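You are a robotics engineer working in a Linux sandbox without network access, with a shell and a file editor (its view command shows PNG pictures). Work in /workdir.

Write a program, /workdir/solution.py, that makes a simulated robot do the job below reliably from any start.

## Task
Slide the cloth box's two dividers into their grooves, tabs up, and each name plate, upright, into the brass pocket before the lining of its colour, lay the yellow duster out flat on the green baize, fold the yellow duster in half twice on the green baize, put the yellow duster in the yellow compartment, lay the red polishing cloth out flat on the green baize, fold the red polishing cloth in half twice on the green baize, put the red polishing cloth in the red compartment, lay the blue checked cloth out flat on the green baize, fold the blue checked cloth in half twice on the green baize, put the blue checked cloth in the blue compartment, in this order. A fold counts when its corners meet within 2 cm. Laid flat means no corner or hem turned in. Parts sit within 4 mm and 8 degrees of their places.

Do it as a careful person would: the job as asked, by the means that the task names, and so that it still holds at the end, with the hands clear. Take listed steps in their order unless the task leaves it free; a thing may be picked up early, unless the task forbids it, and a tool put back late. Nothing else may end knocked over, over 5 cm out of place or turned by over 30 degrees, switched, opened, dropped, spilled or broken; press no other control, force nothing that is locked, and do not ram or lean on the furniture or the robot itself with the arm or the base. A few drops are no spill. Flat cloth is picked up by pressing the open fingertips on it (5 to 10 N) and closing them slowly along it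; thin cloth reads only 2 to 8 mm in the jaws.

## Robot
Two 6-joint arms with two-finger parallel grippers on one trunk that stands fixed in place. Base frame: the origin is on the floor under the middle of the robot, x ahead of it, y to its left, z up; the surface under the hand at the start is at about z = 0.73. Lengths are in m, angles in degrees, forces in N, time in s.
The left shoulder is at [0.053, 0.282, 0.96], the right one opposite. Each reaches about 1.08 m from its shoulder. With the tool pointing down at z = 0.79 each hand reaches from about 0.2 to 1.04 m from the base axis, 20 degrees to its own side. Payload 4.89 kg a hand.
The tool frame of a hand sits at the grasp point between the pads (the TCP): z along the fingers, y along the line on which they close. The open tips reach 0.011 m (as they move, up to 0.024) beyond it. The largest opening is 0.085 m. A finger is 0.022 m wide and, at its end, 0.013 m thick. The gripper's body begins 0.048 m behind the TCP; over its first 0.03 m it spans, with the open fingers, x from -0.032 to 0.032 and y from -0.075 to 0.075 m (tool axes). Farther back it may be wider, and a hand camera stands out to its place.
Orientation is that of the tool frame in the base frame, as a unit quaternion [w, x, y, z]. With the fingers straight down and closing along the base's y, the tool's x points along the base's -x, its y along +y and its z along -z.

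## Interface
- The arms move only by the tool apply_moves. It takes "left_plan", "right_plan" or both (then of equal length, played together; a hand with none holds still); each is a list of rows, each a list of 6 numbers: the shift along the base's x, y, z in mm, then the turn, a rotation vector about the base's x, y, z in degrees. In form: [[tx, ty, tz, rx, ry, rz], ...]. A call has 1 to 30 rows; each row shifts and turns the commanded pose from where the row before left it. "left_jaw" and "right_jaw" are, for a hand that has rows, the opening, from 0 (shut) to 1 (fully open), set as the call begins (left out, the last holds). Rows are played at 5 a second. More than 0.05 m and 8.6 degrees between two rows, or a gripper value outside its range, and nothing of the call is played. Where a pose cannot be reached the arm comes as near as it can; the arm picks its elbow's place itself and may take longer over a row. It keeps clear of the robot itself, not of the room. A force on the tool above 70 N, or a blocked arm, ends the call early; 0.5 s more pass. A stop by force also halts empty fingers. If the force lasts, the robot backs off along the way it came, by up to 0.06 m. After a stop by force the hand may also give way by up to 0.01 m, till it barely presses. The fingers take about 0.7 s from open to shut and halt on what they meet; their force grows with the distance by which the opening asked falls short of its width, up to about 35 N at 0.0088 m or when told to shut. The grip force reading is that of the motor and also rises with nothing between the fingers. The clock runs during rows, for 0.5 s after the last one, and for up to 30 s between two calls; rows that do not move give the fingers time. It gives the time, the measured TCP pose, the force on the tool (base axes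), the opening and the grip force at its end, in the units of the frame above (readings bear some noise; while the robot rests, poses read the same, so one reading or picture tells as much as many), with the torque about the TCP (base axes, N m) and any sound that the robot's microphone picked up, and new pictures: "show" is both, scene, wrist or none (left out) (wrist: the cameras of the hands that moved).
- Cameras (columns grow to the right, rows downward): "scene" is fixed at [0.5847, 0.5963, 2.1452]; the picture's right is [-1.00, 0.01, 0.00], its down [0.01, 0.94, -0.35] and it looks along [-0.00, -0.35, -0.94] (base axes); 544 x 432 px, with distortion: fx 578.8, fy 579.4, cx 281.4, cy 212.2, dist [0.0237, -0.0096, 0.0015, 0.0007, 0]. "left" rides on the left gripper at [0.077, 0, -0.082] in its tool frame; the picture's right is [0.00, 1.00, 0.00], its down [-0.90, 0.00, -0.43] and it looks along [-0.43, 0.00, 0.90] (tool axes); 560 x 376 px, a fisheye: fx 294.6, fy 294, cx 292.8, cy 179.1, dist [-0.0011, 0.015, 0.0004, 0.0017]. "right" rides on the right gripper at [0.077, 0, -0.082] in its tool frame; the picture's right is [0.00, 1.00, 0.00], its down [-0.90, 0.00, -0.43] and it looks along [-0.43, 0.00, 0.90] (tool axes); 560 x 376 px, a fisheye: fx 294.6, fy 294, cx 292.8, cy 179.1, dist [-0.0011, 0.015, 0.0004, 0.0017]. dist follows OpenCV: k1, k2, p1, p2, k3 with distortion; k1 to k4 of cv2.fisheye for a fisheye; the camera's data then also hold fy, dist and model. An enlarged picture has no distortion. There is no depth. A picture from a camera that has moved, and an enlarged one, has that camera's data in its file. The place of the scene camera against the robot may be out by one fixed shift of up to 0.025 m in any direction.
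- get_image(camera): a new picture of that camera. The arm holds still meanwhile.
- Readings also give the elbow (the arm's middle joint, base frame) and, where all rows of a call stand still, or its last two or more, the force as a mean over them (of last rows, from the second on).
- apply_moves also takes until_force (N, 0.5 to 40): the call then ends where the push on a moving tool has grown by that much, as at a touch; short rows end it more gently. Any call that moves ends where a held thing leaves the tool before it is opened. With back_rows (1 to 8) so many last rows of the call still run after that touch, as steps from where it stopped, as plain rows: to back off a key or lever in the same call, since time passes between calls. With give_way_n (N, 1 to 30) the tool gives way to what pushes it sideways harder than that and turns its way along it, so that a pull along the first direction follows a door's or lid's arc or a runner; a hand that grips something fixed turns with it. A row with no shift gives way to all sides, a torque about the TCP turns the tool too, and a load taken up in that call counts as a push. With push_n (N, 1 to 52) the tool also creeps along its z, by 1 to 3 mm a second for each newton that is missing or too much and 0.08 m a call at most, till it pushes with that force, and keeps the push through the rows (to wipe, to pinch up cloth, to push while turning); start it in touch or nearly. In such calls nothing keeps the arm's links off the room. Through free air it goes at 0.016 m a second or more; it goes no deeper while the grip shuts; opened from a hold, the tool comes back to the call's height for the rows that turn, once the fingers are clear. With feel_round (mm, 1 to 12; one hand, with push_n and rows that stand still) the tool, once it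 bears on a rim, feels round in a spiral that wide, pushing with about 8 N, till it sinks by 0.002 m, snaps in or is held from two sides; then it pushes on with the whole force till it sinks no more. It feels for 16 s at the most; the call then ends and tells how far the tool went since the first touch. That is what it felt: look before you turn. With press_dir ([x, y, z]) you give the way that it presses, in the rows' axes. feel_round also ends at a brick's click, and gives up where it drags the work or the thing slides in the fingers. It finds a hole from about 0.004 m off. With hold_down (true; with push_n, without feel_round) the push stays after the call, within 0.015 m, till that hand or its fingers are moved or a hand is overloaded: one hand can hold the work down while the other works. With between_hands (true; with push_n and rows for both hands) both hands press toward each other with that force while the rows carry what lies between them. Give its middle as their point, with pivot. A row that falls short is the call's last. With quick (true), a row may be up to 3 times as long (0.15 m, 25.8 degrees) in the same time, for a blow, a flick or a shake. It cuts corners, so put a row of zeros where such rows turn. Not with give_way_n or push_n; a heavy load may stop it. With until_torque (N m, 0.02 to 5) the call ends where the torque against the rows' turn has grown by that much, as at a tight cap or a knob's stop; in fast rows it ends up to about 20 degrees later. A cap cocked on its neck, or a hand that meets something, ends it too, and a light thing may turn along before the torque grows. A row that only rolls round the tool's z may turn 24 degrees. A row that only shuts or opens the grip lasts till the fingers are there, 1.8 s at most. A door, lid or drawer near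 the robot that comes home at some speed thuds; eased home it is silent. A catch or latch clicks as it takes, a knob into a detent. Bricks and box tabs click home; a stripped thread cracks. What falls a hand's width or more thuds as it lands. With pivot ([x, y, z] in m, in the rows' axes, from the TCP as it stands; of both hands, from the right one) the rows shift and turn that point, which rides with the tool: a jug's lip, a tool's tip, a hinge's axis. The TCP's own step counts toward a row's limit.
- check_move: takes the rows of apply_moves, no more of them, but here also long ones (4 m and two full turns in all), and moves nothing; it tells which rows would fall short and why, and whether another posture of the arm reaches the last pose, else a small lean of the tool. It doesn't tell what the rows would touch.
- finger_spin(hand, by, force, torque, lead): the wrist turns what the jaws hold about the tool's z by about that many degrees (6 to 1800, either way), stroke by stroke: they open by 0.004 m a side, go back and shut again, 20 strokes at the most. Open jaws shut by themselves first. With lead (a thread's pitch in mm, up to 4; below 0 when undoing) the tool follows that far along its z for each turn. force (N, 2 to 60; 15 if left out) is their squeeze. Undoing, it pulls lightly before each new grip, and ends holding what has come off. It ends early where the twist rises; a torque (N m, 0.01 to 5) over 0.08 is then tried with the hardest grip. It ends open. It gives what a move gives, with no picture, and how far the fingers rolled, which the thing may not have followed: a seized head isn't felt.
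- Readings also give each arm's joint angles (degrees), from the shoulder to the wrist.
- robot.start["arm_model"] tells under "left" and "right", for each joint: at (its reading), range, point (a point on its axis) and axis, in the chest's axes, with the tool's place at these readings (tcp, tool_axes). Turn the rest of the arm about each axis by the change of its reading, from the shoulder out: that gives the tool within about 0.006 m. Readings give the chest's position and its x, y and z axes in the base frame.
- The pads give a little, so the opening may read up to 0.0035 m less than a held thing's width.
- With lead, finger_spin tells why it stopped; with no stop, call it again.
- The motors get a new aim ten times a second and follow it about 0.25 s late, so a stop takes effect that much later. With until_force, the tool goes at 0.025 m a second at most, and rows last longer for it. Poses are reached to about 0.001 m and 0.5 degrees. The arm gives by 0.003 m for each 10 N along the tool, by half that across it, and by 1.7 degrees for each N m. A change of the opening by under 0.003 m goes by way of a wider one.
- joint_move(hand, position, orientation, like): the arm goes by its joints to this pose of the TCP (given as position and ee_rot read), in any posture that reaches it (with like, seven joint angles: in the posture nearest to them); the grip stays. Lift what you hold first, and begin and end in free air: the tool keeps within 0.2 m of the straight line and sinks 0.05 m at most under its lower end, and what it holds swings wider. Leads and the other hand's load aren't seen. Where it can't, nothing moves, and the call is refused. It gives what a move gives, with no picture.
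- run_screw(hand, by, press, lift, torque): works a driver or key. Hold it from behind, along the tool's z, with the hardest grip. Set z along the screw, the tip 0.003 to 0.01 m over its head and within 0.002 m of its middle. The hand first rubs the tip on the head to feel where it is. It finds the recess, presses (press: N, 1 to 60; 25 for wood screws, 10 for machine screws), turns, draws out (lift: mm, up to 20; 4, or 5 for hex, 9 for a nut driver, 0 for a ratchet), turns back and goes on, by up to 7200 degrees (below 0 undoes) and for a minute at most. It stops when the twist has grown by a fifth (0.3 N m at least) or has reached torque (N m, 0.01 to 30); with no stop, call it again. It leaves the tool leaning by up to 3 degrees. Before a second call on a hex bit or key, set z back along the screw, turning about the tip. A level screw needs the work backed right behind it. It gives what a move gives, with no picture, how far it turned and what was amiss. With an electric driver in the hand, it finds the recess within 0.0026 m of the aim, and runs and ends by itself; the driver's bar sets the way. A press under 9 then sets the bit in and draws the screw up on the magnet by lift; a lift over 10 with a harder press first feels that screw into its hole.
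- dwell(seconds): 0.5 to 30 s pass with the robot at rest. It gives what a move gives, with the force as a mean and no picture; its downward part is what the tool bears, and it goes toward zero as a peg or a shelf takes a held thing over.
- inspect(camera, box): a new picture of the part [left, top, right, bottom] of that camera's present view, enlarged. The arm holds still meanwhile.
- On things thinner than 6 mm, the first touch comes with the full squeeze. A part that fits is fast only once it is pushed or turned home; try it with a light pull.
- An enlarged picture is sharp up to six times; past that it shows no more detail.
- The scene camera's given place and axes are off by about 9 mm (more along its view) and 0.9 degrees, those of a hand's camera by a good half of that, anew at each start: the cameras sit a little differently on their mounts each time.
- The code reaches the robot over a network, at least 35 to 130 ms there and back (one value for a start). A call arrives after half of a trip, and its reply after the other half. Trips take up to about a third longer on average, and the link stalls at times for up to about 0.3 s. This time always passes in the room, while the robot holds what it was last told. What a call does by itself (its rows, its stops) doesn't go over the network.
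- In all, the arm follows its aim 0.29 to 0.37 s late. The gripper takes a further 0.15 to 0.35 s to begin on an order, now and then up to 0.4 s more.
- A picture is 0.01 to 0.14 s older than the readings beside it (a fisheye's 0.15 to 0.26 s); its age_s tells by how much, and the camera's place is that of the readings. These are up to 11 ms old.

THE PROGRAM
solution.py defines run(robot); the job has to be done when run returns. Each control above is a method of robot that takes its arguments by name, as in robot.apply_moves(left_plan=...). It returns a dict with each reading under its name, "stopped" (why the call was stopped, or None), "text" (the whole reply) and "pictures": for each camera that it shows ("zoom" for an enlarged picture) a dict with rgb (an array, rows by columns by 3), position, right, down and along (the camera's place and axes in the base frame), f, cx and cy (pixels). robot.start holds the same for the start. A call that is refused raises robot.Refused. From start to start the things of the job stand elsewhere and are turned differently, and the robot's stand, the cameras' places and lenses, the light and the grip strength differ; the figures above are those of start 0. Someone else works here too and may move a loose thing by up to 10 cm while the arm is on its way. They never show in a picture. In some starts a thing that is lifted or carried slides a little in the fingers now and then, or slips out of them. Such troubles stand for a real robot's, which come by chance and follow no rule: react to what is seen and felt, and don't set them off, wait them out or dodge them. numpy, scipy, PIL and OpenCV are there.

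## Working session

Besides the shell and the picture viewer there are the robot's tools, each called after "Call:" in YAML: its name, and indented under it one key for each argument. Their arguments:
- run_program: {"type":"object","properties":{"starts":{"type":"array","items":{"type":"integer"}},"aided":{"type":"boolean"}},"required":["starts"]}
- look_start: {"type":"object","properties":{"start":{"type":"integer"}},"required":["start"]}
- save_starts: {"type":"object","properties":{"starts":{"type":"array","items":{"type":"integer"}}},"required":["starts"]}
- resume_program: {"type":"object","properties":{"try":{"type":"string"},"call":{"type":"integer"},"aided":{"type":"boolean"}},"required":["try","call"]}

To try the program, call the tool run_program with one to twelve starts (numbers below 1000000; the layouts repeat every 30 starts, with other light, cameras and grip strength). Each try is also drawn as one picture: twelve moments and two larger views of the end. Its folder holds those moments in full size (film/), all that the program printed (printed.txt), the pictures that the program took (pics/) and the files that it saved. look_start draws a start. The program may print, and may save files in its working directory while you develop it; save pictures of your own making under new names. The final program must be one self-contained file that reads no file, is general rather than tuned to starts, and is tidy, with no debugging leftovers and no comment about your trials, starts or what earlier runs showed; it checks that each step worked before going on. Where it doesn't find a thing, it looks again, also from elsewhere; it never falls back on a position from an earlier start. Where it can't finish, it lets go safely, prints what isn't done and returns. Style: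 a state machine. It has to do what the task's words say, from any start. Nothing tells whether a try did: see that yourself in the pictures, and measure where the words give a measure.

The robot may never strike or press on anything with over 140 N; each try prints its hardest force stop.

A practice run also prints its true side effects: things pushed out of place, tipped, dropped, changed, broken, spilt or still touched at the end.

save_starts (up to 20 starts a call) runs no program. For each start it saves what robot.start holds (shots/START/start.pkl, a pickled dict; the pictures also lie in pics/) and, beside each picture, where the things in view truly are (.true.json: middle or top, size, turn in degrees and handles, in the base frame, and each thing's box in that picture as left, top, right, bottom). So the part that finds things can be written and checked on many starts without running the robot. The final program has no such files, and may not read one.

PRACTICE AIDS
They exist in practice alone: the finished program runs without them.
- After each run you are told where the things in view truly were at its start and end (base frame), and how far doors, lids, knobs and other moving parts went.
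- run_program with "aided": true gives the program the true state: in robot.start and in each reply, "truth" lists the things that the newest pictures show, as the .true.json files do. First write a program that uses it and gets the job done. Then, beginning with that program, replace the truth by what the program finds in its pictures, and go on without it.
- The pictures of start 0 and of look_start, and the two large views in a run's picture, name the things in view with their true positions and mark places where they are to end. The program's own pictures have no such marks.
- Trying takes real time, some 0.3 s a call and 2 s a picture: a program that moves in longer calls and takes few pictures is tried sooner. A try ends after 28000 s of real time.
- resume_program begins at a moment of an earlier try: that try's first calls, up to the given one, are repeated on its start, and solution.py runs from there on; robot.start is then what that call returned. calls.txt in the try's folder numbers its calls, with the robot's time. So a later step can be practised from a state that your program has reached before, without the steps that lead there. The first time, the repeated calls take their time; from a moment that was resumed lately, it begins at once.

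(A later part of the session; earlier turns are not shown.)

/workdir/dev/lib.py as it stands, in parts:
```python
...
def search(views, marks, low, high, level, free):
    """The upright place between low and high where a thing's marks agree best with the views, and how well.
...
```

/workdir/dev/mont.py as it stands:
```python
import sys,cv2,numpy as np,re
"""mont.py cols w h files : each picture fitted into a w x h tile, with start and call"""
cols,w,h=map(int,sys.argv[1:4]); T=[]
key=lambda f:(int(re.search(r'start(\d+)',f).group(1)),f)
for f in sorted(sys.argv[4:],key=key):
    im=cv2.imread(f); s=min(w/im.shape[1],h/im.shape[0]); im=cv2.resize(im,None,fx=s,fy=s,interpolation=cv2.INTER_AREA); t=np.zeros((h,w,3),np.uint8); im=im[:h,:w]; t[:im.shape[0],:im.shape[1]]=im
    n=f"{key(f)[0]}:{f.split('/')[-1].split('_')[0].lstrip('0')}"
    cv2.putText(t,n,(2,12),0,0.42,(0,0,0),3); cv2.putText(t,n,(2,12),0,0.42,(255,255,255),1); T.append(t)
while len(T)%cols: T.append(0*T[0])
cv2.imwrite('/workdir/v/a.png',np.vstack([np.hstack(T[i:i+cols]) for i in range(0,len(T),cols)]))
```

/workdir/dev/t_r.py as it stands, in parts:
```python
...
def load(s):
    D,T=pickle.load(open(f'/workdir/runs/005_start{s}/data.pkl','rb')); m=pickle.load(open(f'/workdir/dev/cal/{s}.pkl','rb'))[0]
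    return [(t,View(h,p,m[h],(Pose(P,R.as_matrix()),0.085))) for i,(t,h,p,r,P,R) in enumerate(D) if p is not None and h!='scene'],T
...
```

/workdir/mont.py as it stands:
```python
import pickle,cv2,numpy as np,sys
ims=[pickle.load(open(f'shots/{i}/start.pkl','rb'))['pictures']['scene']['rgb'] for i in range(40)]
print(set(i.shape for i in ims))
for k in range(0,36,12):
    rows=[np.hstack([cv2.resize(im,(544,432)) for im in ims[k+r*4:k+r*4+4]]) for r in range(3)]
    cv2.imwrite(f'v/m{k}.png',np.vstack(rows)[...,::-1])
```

View /workdir/v/a.png

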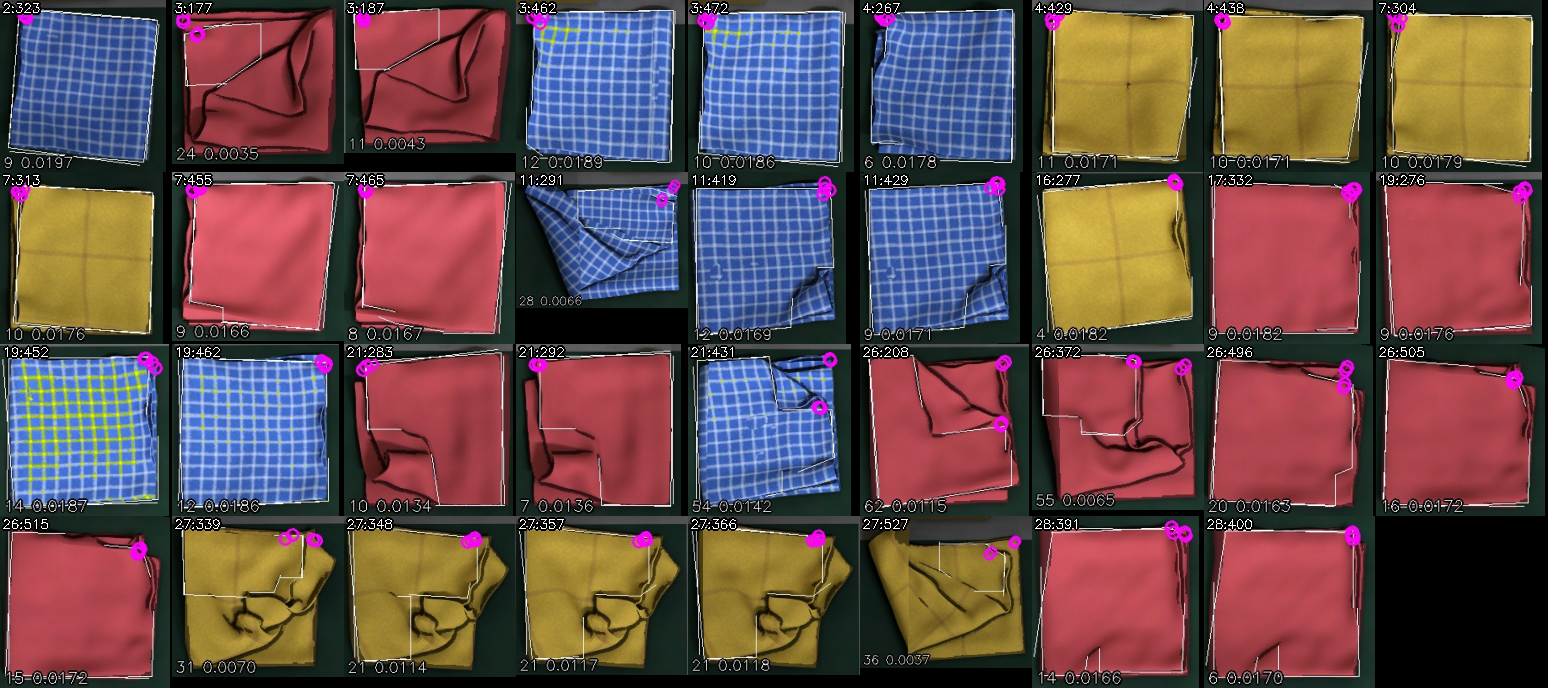

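```bash
cd /workdir; cat > dev/boxmove.py <<'EOF'
import sys,re,glob,numpy as np
for d in sorted(glob.glob(f'/workdir/runs/{sys.argv[1]}_start*')):
    L=open(d+'/log.txt').read().split('\n'); last=None; since=[]; out=[]
    for l in L:
        m=re.search(r"\[c(\d+).*fit cloth box True \[(.*?)\]",l)
        if m:
            n=np.array(m.group(2).split(),float)
            if np.hypot(*n[:2])>3.5 and last: out.append(f"c{last}-{m.group(1)} {np.round(n[:2]).astype(int)} {'/'.join(since)}")
            last=m.group(1); since=[]
        elif 'fit cloth box False' in l: since.append('lost')
        elif '] hold ' in l: since.append(l.split()[4])
        elif 'STATE' in l and l.split()[4] not in('SPREAD','NEXT'): since.append(l.split()[4])
        elif 'GAP' in l: since.append('gap')
    print(d.split('start')[1],'; '.join(out))
EOF
python3 dev/boxmove.py 027; grep -h -B9 -A3 "TROUBLE STOW" runs/027_start7/log.txt | cut -c1-230; grep -h -m2 -B3 "TROUBLE" runs/027_start2/log.txt | cut -c1-330
```

```text
11 c247-266 [-1  6] FOLD_ONCE; c307-327 [0 5] hem; c353-373 [0 4] side
16 c200-213 [ 0 -6] leg; c213-233 [  1 -16] hem; c233-253 [ 2 -6] FOLD_ONCE; c379-399 [-1 -6] hem
17 
19 c409-427 [0 5] FOLD_ONCE
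2 
21 c172-191 [0 6] hem
26 
27 c274-293 [1 4] FOLD_ONCE; c420-440 [0 4] hem
28 c160-172 [-1  6] leg
3 c404-418 [1 3] 
4 
7 c221-241 [  0 -11] hem; c241-261 [ -2 -14] hem
[c473 t743 r1449]   mv  R10 [0.7416 0.1563 0.974 ] F[-0.2, 0.6, -0.5] T[0.02, 0.01, 0.02] w3.9 errr[-1.   0.8 -2. ]  
[c473 t743 r1449] grip four 0.0039
[c474 t746 r1462]   mv  R14 [ 0.8553 -0.236   0.971 ] F[0.18, -0.21, 0.1] T[0.0, 0.02, 0.0] w3.9 errr[ 2.   0.3 -3.6]  
[c475 t749 r1471]   mv  R8 [ 0.8879 -0.2365  0.8539] F[0.1, -0.3, -0.4] T[0.0, 0.03, -0.01] w3.9 errr[-2.4  0.7  1.3]  
[c476 t754 r1493]   mv  R12 [ 0.9611 -0.2435  0.773 ] F[0.1, 0.0, 1.9] T[0.04, 0.01, 0.06] w3.9 errr[-0.1 -0.5  0.9] {'until_force': 10} 
[c477 t755 r1499]   mv  R1 [ 0.9618 -0.2437  0.7727] F[0.17, -0.04, 0.63] T[0.0, -0.01, 0.0] w17.8  
[c478 t757 r1503]   mv  R3 [ 0.9728 -0.2438  0.7968] F[-0.2, -0.5, 0.4] T[-0.03, 0.01, 0.02] w17.8  
[c479 t758 r1504]   mv  R2 [ 0.972  -0.245   0.8263] F[0.0, 0.1, -0.7] T[0.03, -0.01, -0.04] w17.8  ['right hand out of reach, approached as far as the arm can: row 1 (row 1: joint 3 at its end (1 is at the shoulder); short by 0.0
[c480 t759 r1505]   mv  R9 [ 0.9716 -0.2456  0.8458] F[-17.9, -2.4, 1.5] T[0.04, -0.73, -0.3] w83.0 errr[ 23.6  -3.8 -69.1] {'quick': True} ['right hand out of reach, approached as far as the arm can: row 1 (row 1: joint 3 at its 
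[c480 t759 r1505] TROUBLE STOW the right hand did not get where it was sent
[c480 t759 r1505] STATE RECOVER red polishing cloth
[c481 t760 r1506]   mv  L1 [0.5878 0.5004 0.9827] F[-0.44, 0.78, 0.35] T[0.0, 0.0, -0.04] w30.1 R1 [ 0.9834 -0.2432  0.847 ] F[-45.72, -6.01, 1.69] T[-0.01, -0.09, -0.01] w36.6  ['stopped in row 1 (right hand): the force on the to
[c482 t761 r1507]   mv  L2 [0.5889 0.5017 1.0075] F[-1.1, 0.1, 0.4] T[-0.02, 0.02, -0.02] w30.1 R2 [ 0.9758 -0.2442  0.8653] F[-4.5, 0.9, -3.2] T[0.05, 0.04, -0.05] w75.4  ['right hand out of reach, approached as far as the arm ca
[c420 t650 r1418]   mv  L2 [ 0.4421 -0.1746  0.7541] F[-0.43, 0.71, 8.03] T[0.24, 0.09, 0.04] w44.8 R2 [ 0.6822 -0.1787  0.7542] F[-2.13, -0.05, 4.57] T[0.18, 0.08, 0.07] w45.0 {'push_n': 7} 
[c421 t652 r1423]   mv  L2 [ 0.4421 -0.1743  0.7571] F[2.07, -0.01, 7.48] T[0.06, -0.04, -0.05] w2.4 R2 [ 0.6828 -0.1786  0.757 ] F[-0.46, 0.05, 8.86] T[0.1, 0.08, -0.02] w2.4 {'push_n': 7} 
[c422 t653 r1427]   mv  L5 [ 0.4499 -0.1717  0.8093] F[0.1, 0.1, 0.8] T[0.03, -0.02, 0.02] w2.4 R5 [ 0.6665 -0.1785  0.8117] F[0.3, -0.2, 0.2] T[0.03, 0.02, 0.02] w2.4 errl[  -0.3    0.6 -146.7] errr[  -3.1    1.4 -144.3]  ['left hand out of reach, approached as far as the arm can: row 2 (row 2: the arm would meet the other arm;
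[c422 t653 r1427] TROUBLE SPREAD the left hand did not get where it was sent
--
[c423 t654 r1430]   mv  L1 [ 0.4497 -0.1718  0.8094] F[-0.08, -0.18, 0.0] T[-0.04, -0.01, 0.0] w30.2  
[c424 t655 r1432]   mv  L2 [ 0.4497 -0.1718  0.8093] F[0.9, -0.3, -0.1] T[0.0, 0.0, -0.03] w30.2  ['left hand out of reach, approached as far as the arm can: row 1 (row 1: the arm would meet the other arm; short by 0.04 m and 0.0 degrees)']
[c425 t656 r1434]   mv  L10 [ 0.4497 -0.1718  0.8093] F[0.0, -0.9, -0.7] T[-0.01, -0.01, 0.0] w30.2 errl[ -37.2 -671.7 -170.9] {'quick': True} ['left hand out of reach, approached as far as the arm can: row 1 (row 1: the arm would meet the other arm; short by 0.048 m and 0.0 degrees)']
[c425 t656 r1434] TROUBLE RECOVER the left hand did not get where it was sent
```

```bash
cd /workdir; grep -h "^\[c47[9] \|^\[c48[012] " runs/027_start7/log.txt | cut -c1-520 | grep -o "\['.*"; grep -h "^\[c4[12][0-9] " runs/027_start2/log.txt | grep -v "  mv.*push_n" | cut -c1-260 | sed -n 1,14p; echo; grep -h "^\[c2[2-4][0-9] " runs/027_start7/log.txt | tail -n +6 | cut -c1-200 | tail -16 | head -12; python3 - <<'EOF'
import pickle,numpy as np
s=pickle.load(open('/workdir/shots/7/start.pkl','rb')); m=s['arm_model']['right']
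print(np.round(m['range']).tolist(), np.round(m['at']).tolist())
EOF
```

```text
['right hand out of reach, approached as far as the arm can: row 1 (row 1: joint 3 at its end (1 is at the shoulder); short by 0.01 m and 0.0 degrees)']
['right hand out of reach, approached as far as the arm can: row 1 (row 1: joint 3 at its end (1 is at the shoulder); short by 0.01 m and 0.0 degrees)']
['stopped in row 1 (right hand): the force on the tool passed its limit at 101 N (the readings are from after the stop); the commanded pose is now the measured one']
['right hand out of reach, approached as far as the arm can: row 1 (row 1: joint 3 at its end (1 is at the shoulder); short by 0.021 m and 0.0 degrees)']
[c414 t642 r1404]   mv  L1 [0.6753 0.0531 0.7916] F[1.0, 0.8, 0.1] T[-0.02, 0.0, 0.04] w34.5 R1 [ 0.6747 -0.172   0.7923] F[-0.2, 0.0, -0.1] T[0.0, 0.02, 0.0] w33.7  
[c414 t642 r1404] STATE SPREAD yellow duster
[c414 t642 r1405] check every row is in reach
[c415 t644 r1406]   mv  L6 [0.5665 0.0336 1.0256] F[-1.14, -0.06, 0.99] T[0.02, 0.0, 0.0] w85.1 R6 [ 0.568  -0.1512  1.0223] F[-1.33, -0.08, 0.61] T[-0.04, 0.01, 0.0] w85.3 errl[-0.4 -1.8  1.1] errr[ 1.1  3.4 -2.2] {'quick': True} 
[c416 t644 r1408]   look left
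[c417 t644 r1411]   look right
[c417 t644 r1411] fit cloth box True [ 0.1431  1.1832 -0.0005] [176.  88.] 0.66 0.79 ('off', [-0.1, 1.8, 0.2], -0.4, 0)
[c417 t644 r1412] open? 0.0631 [0.2756 0.2537 0.2776 0.2111] [0.0018 0.0049 0.0016 0.003 ] 0.0053 [-0.0046 -0.0457]
[c417 t644 r1412] check every row is in reach
[c417 t644 r1412] hold hem [  0.5641  -0.1762   0.     178.0276   0.2396   0.    ] False
[c418 t647 r1414]   mv  L7 [ 0.4381 -0.1693  0.8489] F[-0.3, 0.2, -0.2] T[0.01, -0.01, 0.0] w44.4 R7 [ 0.6774 -0.1813  0.8436] F[0.6, -0.4, 0.1] T[-0.01, -0.02, -0.01] w44.5 errl[-2.5  2.7  5.2] errr[-2.6 -1.1 -0.1] {'quick': True} 
[c419 t648 r1415]   mv  L5 [ 0.4422 -0.1747  0.754 ] F[-2.9, 1.2, 9.2] T[0.31, 0.09, 0.04] w45.1 R5 [ 0.6815 -0.1787  0.7555] F[0.5, 0.1, 0.3] T[0.03, 0.01, 0.03] w44.5 errl[ 1.6 -2.7 -0.2] errr[1.5 1.5 1.3]  
[c422 t653 r1427]   mv  L5 [ 0.4499 -0.1717  0.8093] F[0.1, 0.1, 0.8] T[0.03, -0.02, 0.02] w2.4 R5 [ 0.6665 -0.1785  0.8117] F[0.3, -0.2, 0.2] T[0.03, 0.02, 0.02] w2.4 errl[  -0.3    0.6 -146.7] errr[  -3.1    1.4 -144.3]  ['left hand out of reach, approached 
[c422 t653 r1427] TROUBLE SPREAD the left hand did not get where it was sent

[c239 t381 r617]   mv  L6 [0.6683 0.137  1.0238] F[-1.04, -0.02, 0.59] T[-0.01, -0.04, -0.02] w85.1 R6 [ 0.6668 -0.0559  1.0271] F[-0.93, -0.09, 0.75] T[0.01, -0.03, -0.02] w85.4 errl[ 1.4  1.5 -0.7] 
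[c240 t381 r618]   look left
[c241 t381 r620]   look right
[c241 t381 r621] fit cloth box True [ -0.1968 -11.31    -1.5202] [152. 121.] 0.67 0.72 ('off', [-0.5, 0.7, 0.2], -0.6, 0)
[c241 t381 r621] open? 0.0723 [0.2762 0.2685 0.2747 0.2721] [0.0005 0.0052 0.0024 0.0039] 0.0076 [ 0.0239 -0.0099]
[c241 t381 r622] check every row is in reach
[c241 t381 r622] hold hem [ 0.5074  0.0116  0.     95.6012  0.2388  0.    ] False
[c242 t384 r624]   mv  L5 [0.4967 0.1284 0.8422] F[0.2, -0.2, -0.1] T[0.01, 0.02, -0.03] w44.1 R5 [ 0.52   -0.108   0.8438] F[-0.2, 0.0, 1.0] T[-0.01, -0.02, 0.01] w44.0 errl[ 0.9 -2.1  0.1] errr[ 0.9
[c243 t386 r626]   mv  L4 [0.4955 0.132  0.7538] F[-1.7, 0.0, 1.4] T[0.01, 0.03, 0.01] w44.1 R4 [ 0.5195 -0.1048  0.7534] F[-1.3, -0.8, 5.5] T[-0.01, -0.16, 0.0] w44.2 errl[-0.3  1.5  1.2] errr[0.4 2.
[c244 t387 r629]   mv  L2 [0.4962 0.1319 0.753 ] F[-0.81, 0.77, 6.14] T[0.05, -0.24, 0.01] w45.2 R2 [ 0.5192 -0.1048  0.7533] F[-0.29, -0.83, 7.45] T[-0.05, -0.21, -0.03] w44.2 {'push_n': 7} 
[c245 t388 r635]   mv  L2 [0.4979 0.132  0.7575] F[2.05, -0.07, 11.47] T[0.02, -0.11, 0.0] w3.4 R2 [ 0.5206 -0.1043  0.7557] F[3.62, -0.26, 7.9] T[-0.08, -0.13, 0.02] w2.3 {'push_n': 7} 
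[c246 t390 r641]   mv  L5 [0.4951 0.1204 0.9493] F[-1.1, -0.9, -0.2] T[-0.05, -0.01, 0.01] w2.0 R5 [ 0.5168 -0.1005  0.9491] F[0.7, 0.1, 0.6] T[-0.03, -0.03, -0.02] w2.3 errl[-1.6 -0.1 -5.2] errr[-1.3
[[-170.0, 170.0], [-95.0, 112.0], [0.0, 0.0], [2.0, 164.0], [-66.0, 273.0], [-170.0, 170.0], [-175.0, 175.0]] [7.0, 13.0, 0.0, 86.0, 99.0, 90.0, 7.0]
```

```bash
cd /workdir; grep -h "^\[c2\(4[7-9]\|5[0-9]\) " runs/027_start7/log.txt | cut -c1-190 ; grep -h "^\[c422 " runs/027_start2/log.txt | head -1 | cut -c230-; grep -h "^\[c2\(2[0-9]\|3[0-1]\) " runs/027_start16/log.txt | cut -c1-190 | tail -9
```

```text
[c247 t392 r647]   mv  L5 [0.5568 0.1491 1.0428] F[0.22, 0.54, 0.54] T[0.01, 0.02, -0.01] w2.0 R5 [ 0.5537 -0.0668  1.0457] F[0.16, 0.22, 0.56] T[-0.04, 0.0, 0.05] w2.3 errl[-0.1 -0.8 -1.7] 
[c248 t394 r652]   mv  L20 [0.5554 0.1637 1.0462] F[-0.6, 0.9, 0.7] T[-0.03, 0.01, 0.04] w1.7 R20 [ 0.5556 -0.0815  1.0465] F[-0.5, 1.5, 0.5] T[-0.01, -0.04, 0.01] w2.3 {'until_force': 2} ["
[c248 t394 r652] taut 0.23882743054638061 0.2392687652272225
[c249 t397 r665]   mv  L14 [0.7724 0.1646 0.7619] F[-0.8, 0.1, 1.3] T[-0.05, 0.0, 0.03] w1.7 R14 [ 0.7715 -0.0784  0.763 ] F[0.5, 1.3, 1.5] T[0.01, 0.01, 0.01] w2.3 errl[-0.5  4.5 -2.6] errr
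[c250 t398 r669]   mv  L1 [0.7724 0.1647 0.7615] F[-0.68, -0.13, 0.48] T[0.03, 0.02, -0.02] w18.6 R1 [ 0.7708 -0.0784  0.7628] F[-1.51, 0.29, -0.18] T[0.02, 0.02, 0.01] w18.1  
[c251 t400 r672]   mv  L5 [0.7894 0.1586 0.7998] F[0.1, -0.2, -0.4] T[0.0, 0.02, 0.04] w18.6 R5 [ 0.7914 -0.0811  0.7989] F[0.3, 0.1, -1.1] T[0.01, -0.01, -0.04] w18.5 errl[ 0.8 -1.5  1.9] e
[c252 t402 r674]   mv  L6 [0.7587 0.1599 0.7894] F[0.0, 0.4, 0.3] T[0.01, 0.0, 0.01] w0.0 R6 [ 0.7592 -0.0782  0.7903] F[-0.2, -0.2, -0.4] T[0.02, 0.0, -0.01] w0.0 errl[-0.2 -0.2 -0.1] errr[
[c253 t404 r676]   mv  L3 [0.7594 0.1591 0.7557] F[-0.1, 0.4, 3.3] T[0.02, 0.01, 0.0] w0.0 R3 [ 0.7571 -0.0793  0.7558] F[1.0, 0.7, 2.7] T[-0.05, 0.01, 0.0] w0.0 errl[ 0.5 -1.   0.7] errr[-1
[c254 t405 r678]   mv  L2 [0.7594 0.159  0.7557] F[-1.25, 0.15, 5.27] T[0.02, 0.05, 0.02] w0.0 R2 [ 0.7572 -0.0791  0.7557] F[-0.41, 0.43, 4.84] T[-0.01, 0.03, 0.01] w0.0 {'push_n': 7} 
[c255 t407 r681]   mv  L2 [0.7655 0.1584 0.756 ] F[0.2, 0.4, 8.5] T[0.06, 0.03, 0.03] w10.6 R2 [ 0.7625 -0.0795  0.7561] F[-1.2, 0.9, 6.0] T[0.0, 0.06, 0.01] w10.8 {'push_n': 7} 
[c256 t409 r684]   mv  L2 [0.7712 0.1585 0.7558] F[0.6, 0.5, 6.5] T[0.01, 0.09, -0.03] w22.5 R2 [ 0.7685 -0.0795  0.7558] F[-1.5, 0.3, 6.2] T[-0.05, 0.07, 0.01] w22.9 {'push_n': 7} 
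[c257 t410 r688]   mv  L2 [0.7765 0.1585 0.7548] F[-3.0, 0.5, 4.9] T[0.06, 0.12, 0.02] w34.6 R2 [ 0.7733 -0.08    0.7551] F[-4.6, 0.5, 5.1] T[-0.03, -0.05, -0.01] w33.3 {'push_n': 7} 
[c258 t411 r689]   mv  L1 [0.7766 0.1592 0.793 ] F[0.1, -0.8, 0.8] T[0.03, 0.0, -0.02] w34.4 R1 [ 0.7742 -0.0782  0.7903] F[-0.3, -0.2, 0.2] T[0.01, -0.03, 0.0] w33.8  
[c258 t411 r689] STATE SPREAD yellow duster
[c258 t411 r690] check every row is in reach
[c259 t413 r691]   mv  L6 [0.671  0.1371 1.0228] F[-0.98, 0.05, 0.54] T[0.0, -0.03, -0.05] w85.2 R6 [ 0.6634 -0.0569  1.0245] F[-1.09, -0.29, 0.49] T[0.01, 0.0, 0.01] w85.2 errl[ 4.1  1.6 -1
 hand out of reach, approached as far as the arm can: row 2 (row 2: the arm would meet the other arm; short by 0.005 m and 0.0 degrees)']
[c225 t348 r487]   mv  L3 [0.6974 0.1048 0.7558] F[-1.4, -0.1, 1.9] T[0.0, 0.02, 0.05] w0.0 R3 [ 0.6992 -0.1229  0.7555] F[-2.1, -0.2, 5.6] T[-0.02, 0.04, -0.01] w0.0 errl[-0.2  1.3  0.9] er
[c226 t349 r517]   mv  L2 [0.6974 0.1048 0.7556] F[-0.96, 0.19, 5.05] T[0.04, 0.01, 0.04] w0.0 R2 [ 0.6994 -0.123   0.7554] F[-2.82, 0.4, 6.84] T[-0.07, 0.05, -0.02] w0.0 {'push_n': 7} 
[c227 t351 r561]   mv  L2 [0.7034 0.1047 0.756 ] F[-1.5, -0.6, 7.0] T[0.02, 0.02, 0.02] w11.0 R2 [ 0.7055 -0.1227  0.7561] F[0.3, -0.3, 6.2] T[-0.05, 0.0, 0.02] w10.4 {'push_n': 7} 
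[c228 t353 r578]   mv  L2 [0.709  0.1046 0.7558] F[-1.2, -1.3, 6.4] T[0.05, 0.01, -0.01] w22.6 R2 [ 0.7114 -0.1228  0.7558] F[0.2, 0.2, 7.2] T[-0.05, 0.05, -0.02] w22.2 {'push_n': 7} 
[c229 t354 r580]   mv  L2 [0.7134 0.1044 0.7551] F[-5.5, 0.5, 6.5] T[0.01, -0.05, 0.01] w33.3 R2 [ 0.7161 -0.1229  0.755 ] F[-2.4, 0.0, 5.5] T[-0.05, 0.0, 0.01] w33.1 {'push_n': 7} 
[c230 t355 r582]   mv  L1 [0.7158 0.1049 0.7924] F[-0.3, 0.9, 0.0] T[0.02, 0.03, 0.02] w33.6 R1 [ 0.7165 -0.1253  0.7931] F[0.6, 0.2, -0.1] T[-0.01, -0.01, -0.01] w34.1  
[c230 t355 r582] STATE SPREAD yellow duster
[c230 t355 r583] check every row is in reach
[c231 t357 r584]   mv  L6 [0.6223 0.083  1.0258] F[-1.03, 0.09, 0.82] T[-0.01, -0.03, 0.01] w85.1 R6 [ 0.6168 -0.1039  1.0291] F[-1.44, 0.06, 0.3] T[-0.02, -0.02, -0.01] w85.3 errl[ 4.7 -1.9
```

```bash
cd /workdir; grep -h "^\[c2\(7[2-9]\|8[0-5]\) " runs/027_start11/log.txt | cut -c1-150; python3 dev/mont.py 5 310 165 runs/027_start{16,27,21,4,26}/dbg/*_strip.jpg; grep -h GAP1 runs/027_start*/log.txt | python3 -c "
import sys,re,numpy as np
A=[];B=[];last=None
for l in sys.stdin:
    c=int(re.match(r'\[c(\d+)',l).group(1)); v=np.array(re.search(r'GAP1 \S+ \[(.*?)\]',l).group(1).split(),float)*1000
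    (B if last is not None and 0<c-last<14 else A).append(v); last=c
print('first',len(A),np.mean(A,0).round(1),np.std(A,0).round(1)); print('after drag',len(B),np.median(B,0).round(1),np.std(B,0).round(1))"
```

```text
[c272 t421 r790]   mv  R2 [0.5407 0.0733 0.7543] F[-0.8, 5.4, 7.1] T[0.26, 0.07, -0.02] w34.3 {'push_n': 7} 
[c273 t422 r794]   mv  R2 [0.5411 0.0668 0.7551] F[-0.1, 3.8, 8.3] T[0.09, -0.05, -0.05] w19.8 {'push_n': 7} 
[c274 t424 r797]   mv  R2 [0.5416 0.0615 0.7554] F[-1.2, 3.5, 6.3] T[0.01, 0.02, 0.02] w11.4 {'push_n': 7} 
[c275 t425 r804]   mv  R2 [0.5419 0.055  0.7554] F[-0.3, 3.0, 6.0] T[0.04, 0.02, 0.01] w8.0 {'push_n': 7} 
[c275 t425 r804] grip two 0.008
[c276 t429 r817]   mv  R16 [ 0.5483 -0.1552  0.757 ] F[0.2, -0.5, 0.7] T[0.02, -0.02, -0.04] w7.6 errr[-1.  -0.1 -3.6]  
[c277 t431 r820]   mv  R1 [ 0.5483 -0.1553  0.757 ] F[-0.05, 0.09, 0.01] T[0.0, 0.01, -0.01] w21.9  
[c278 t432 r823]   mv  R4 [ 0.5507 -0.1887  0.7793] F[-0.7, 0.2, 0.3] T[0.01, -0.04, 0.0] w21.9  
[c279 t434 r824]   mv  R3 [ 0.5485 -0.1366  0.7896] F[-0.3, -0.2, -0.2] T[0.0, 0.0, -0.02] w0.0 errr[ 0.   0.6 -0. ]  
[c280 t435 r826]   mv  R3 [ 0.5487 -0.1377  0.7576] F[0.0, 0.1, 0.4] T[0.0, -0.01, 0.0] w0.0 errr[ 0.2 -0.5  1. ]  
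[c281 t436 r829]   mv  R2 [ 0.5492 -0.1375  0.7562] F[-1.0, -0.33, 5.87] T[-0.03, 0.1, 0.03] w0.0 {'push_n': 7} 
[c282 t438 r834]   mv  R2 [ 0.5498 -0.1431  0.7567] F[-1.1, 1.0, 8.5] T[0.03, 0.07, 0.0] w12.2 {'push_n': 7} 
[c283 t439 r838]   mv  R2 [ 0.5496 -0.1485  0.7565] F[0.3, 2.3, 5.8] T[0.09, 0.01, -0.06] w24.4 {'push_n': 7} 
[c284 t441 r844]   mv  R2 [ 0.5498 -0.1552  0.7556] F[-0.1, 1.1, 4.6] T[0.05, 0.01, -0.01] w36.5 {'push_n': 7} 
[c285 t443 r850]   mv  R2 [ 0.5501 -0.1611  0.7538] F[-0.6, 1.2, 3.5] T[0.11, 0.02, 0.0] w48.1 {'push_n': 7} 
first 23 [-4.  -0.5 -3.6 -0.4] [4.1 4.4 3.8 4.2]
after drag 15 [-2.7 -1.4 -1.5 -0.7] [2.2 4.7 3.8 2.8]
```

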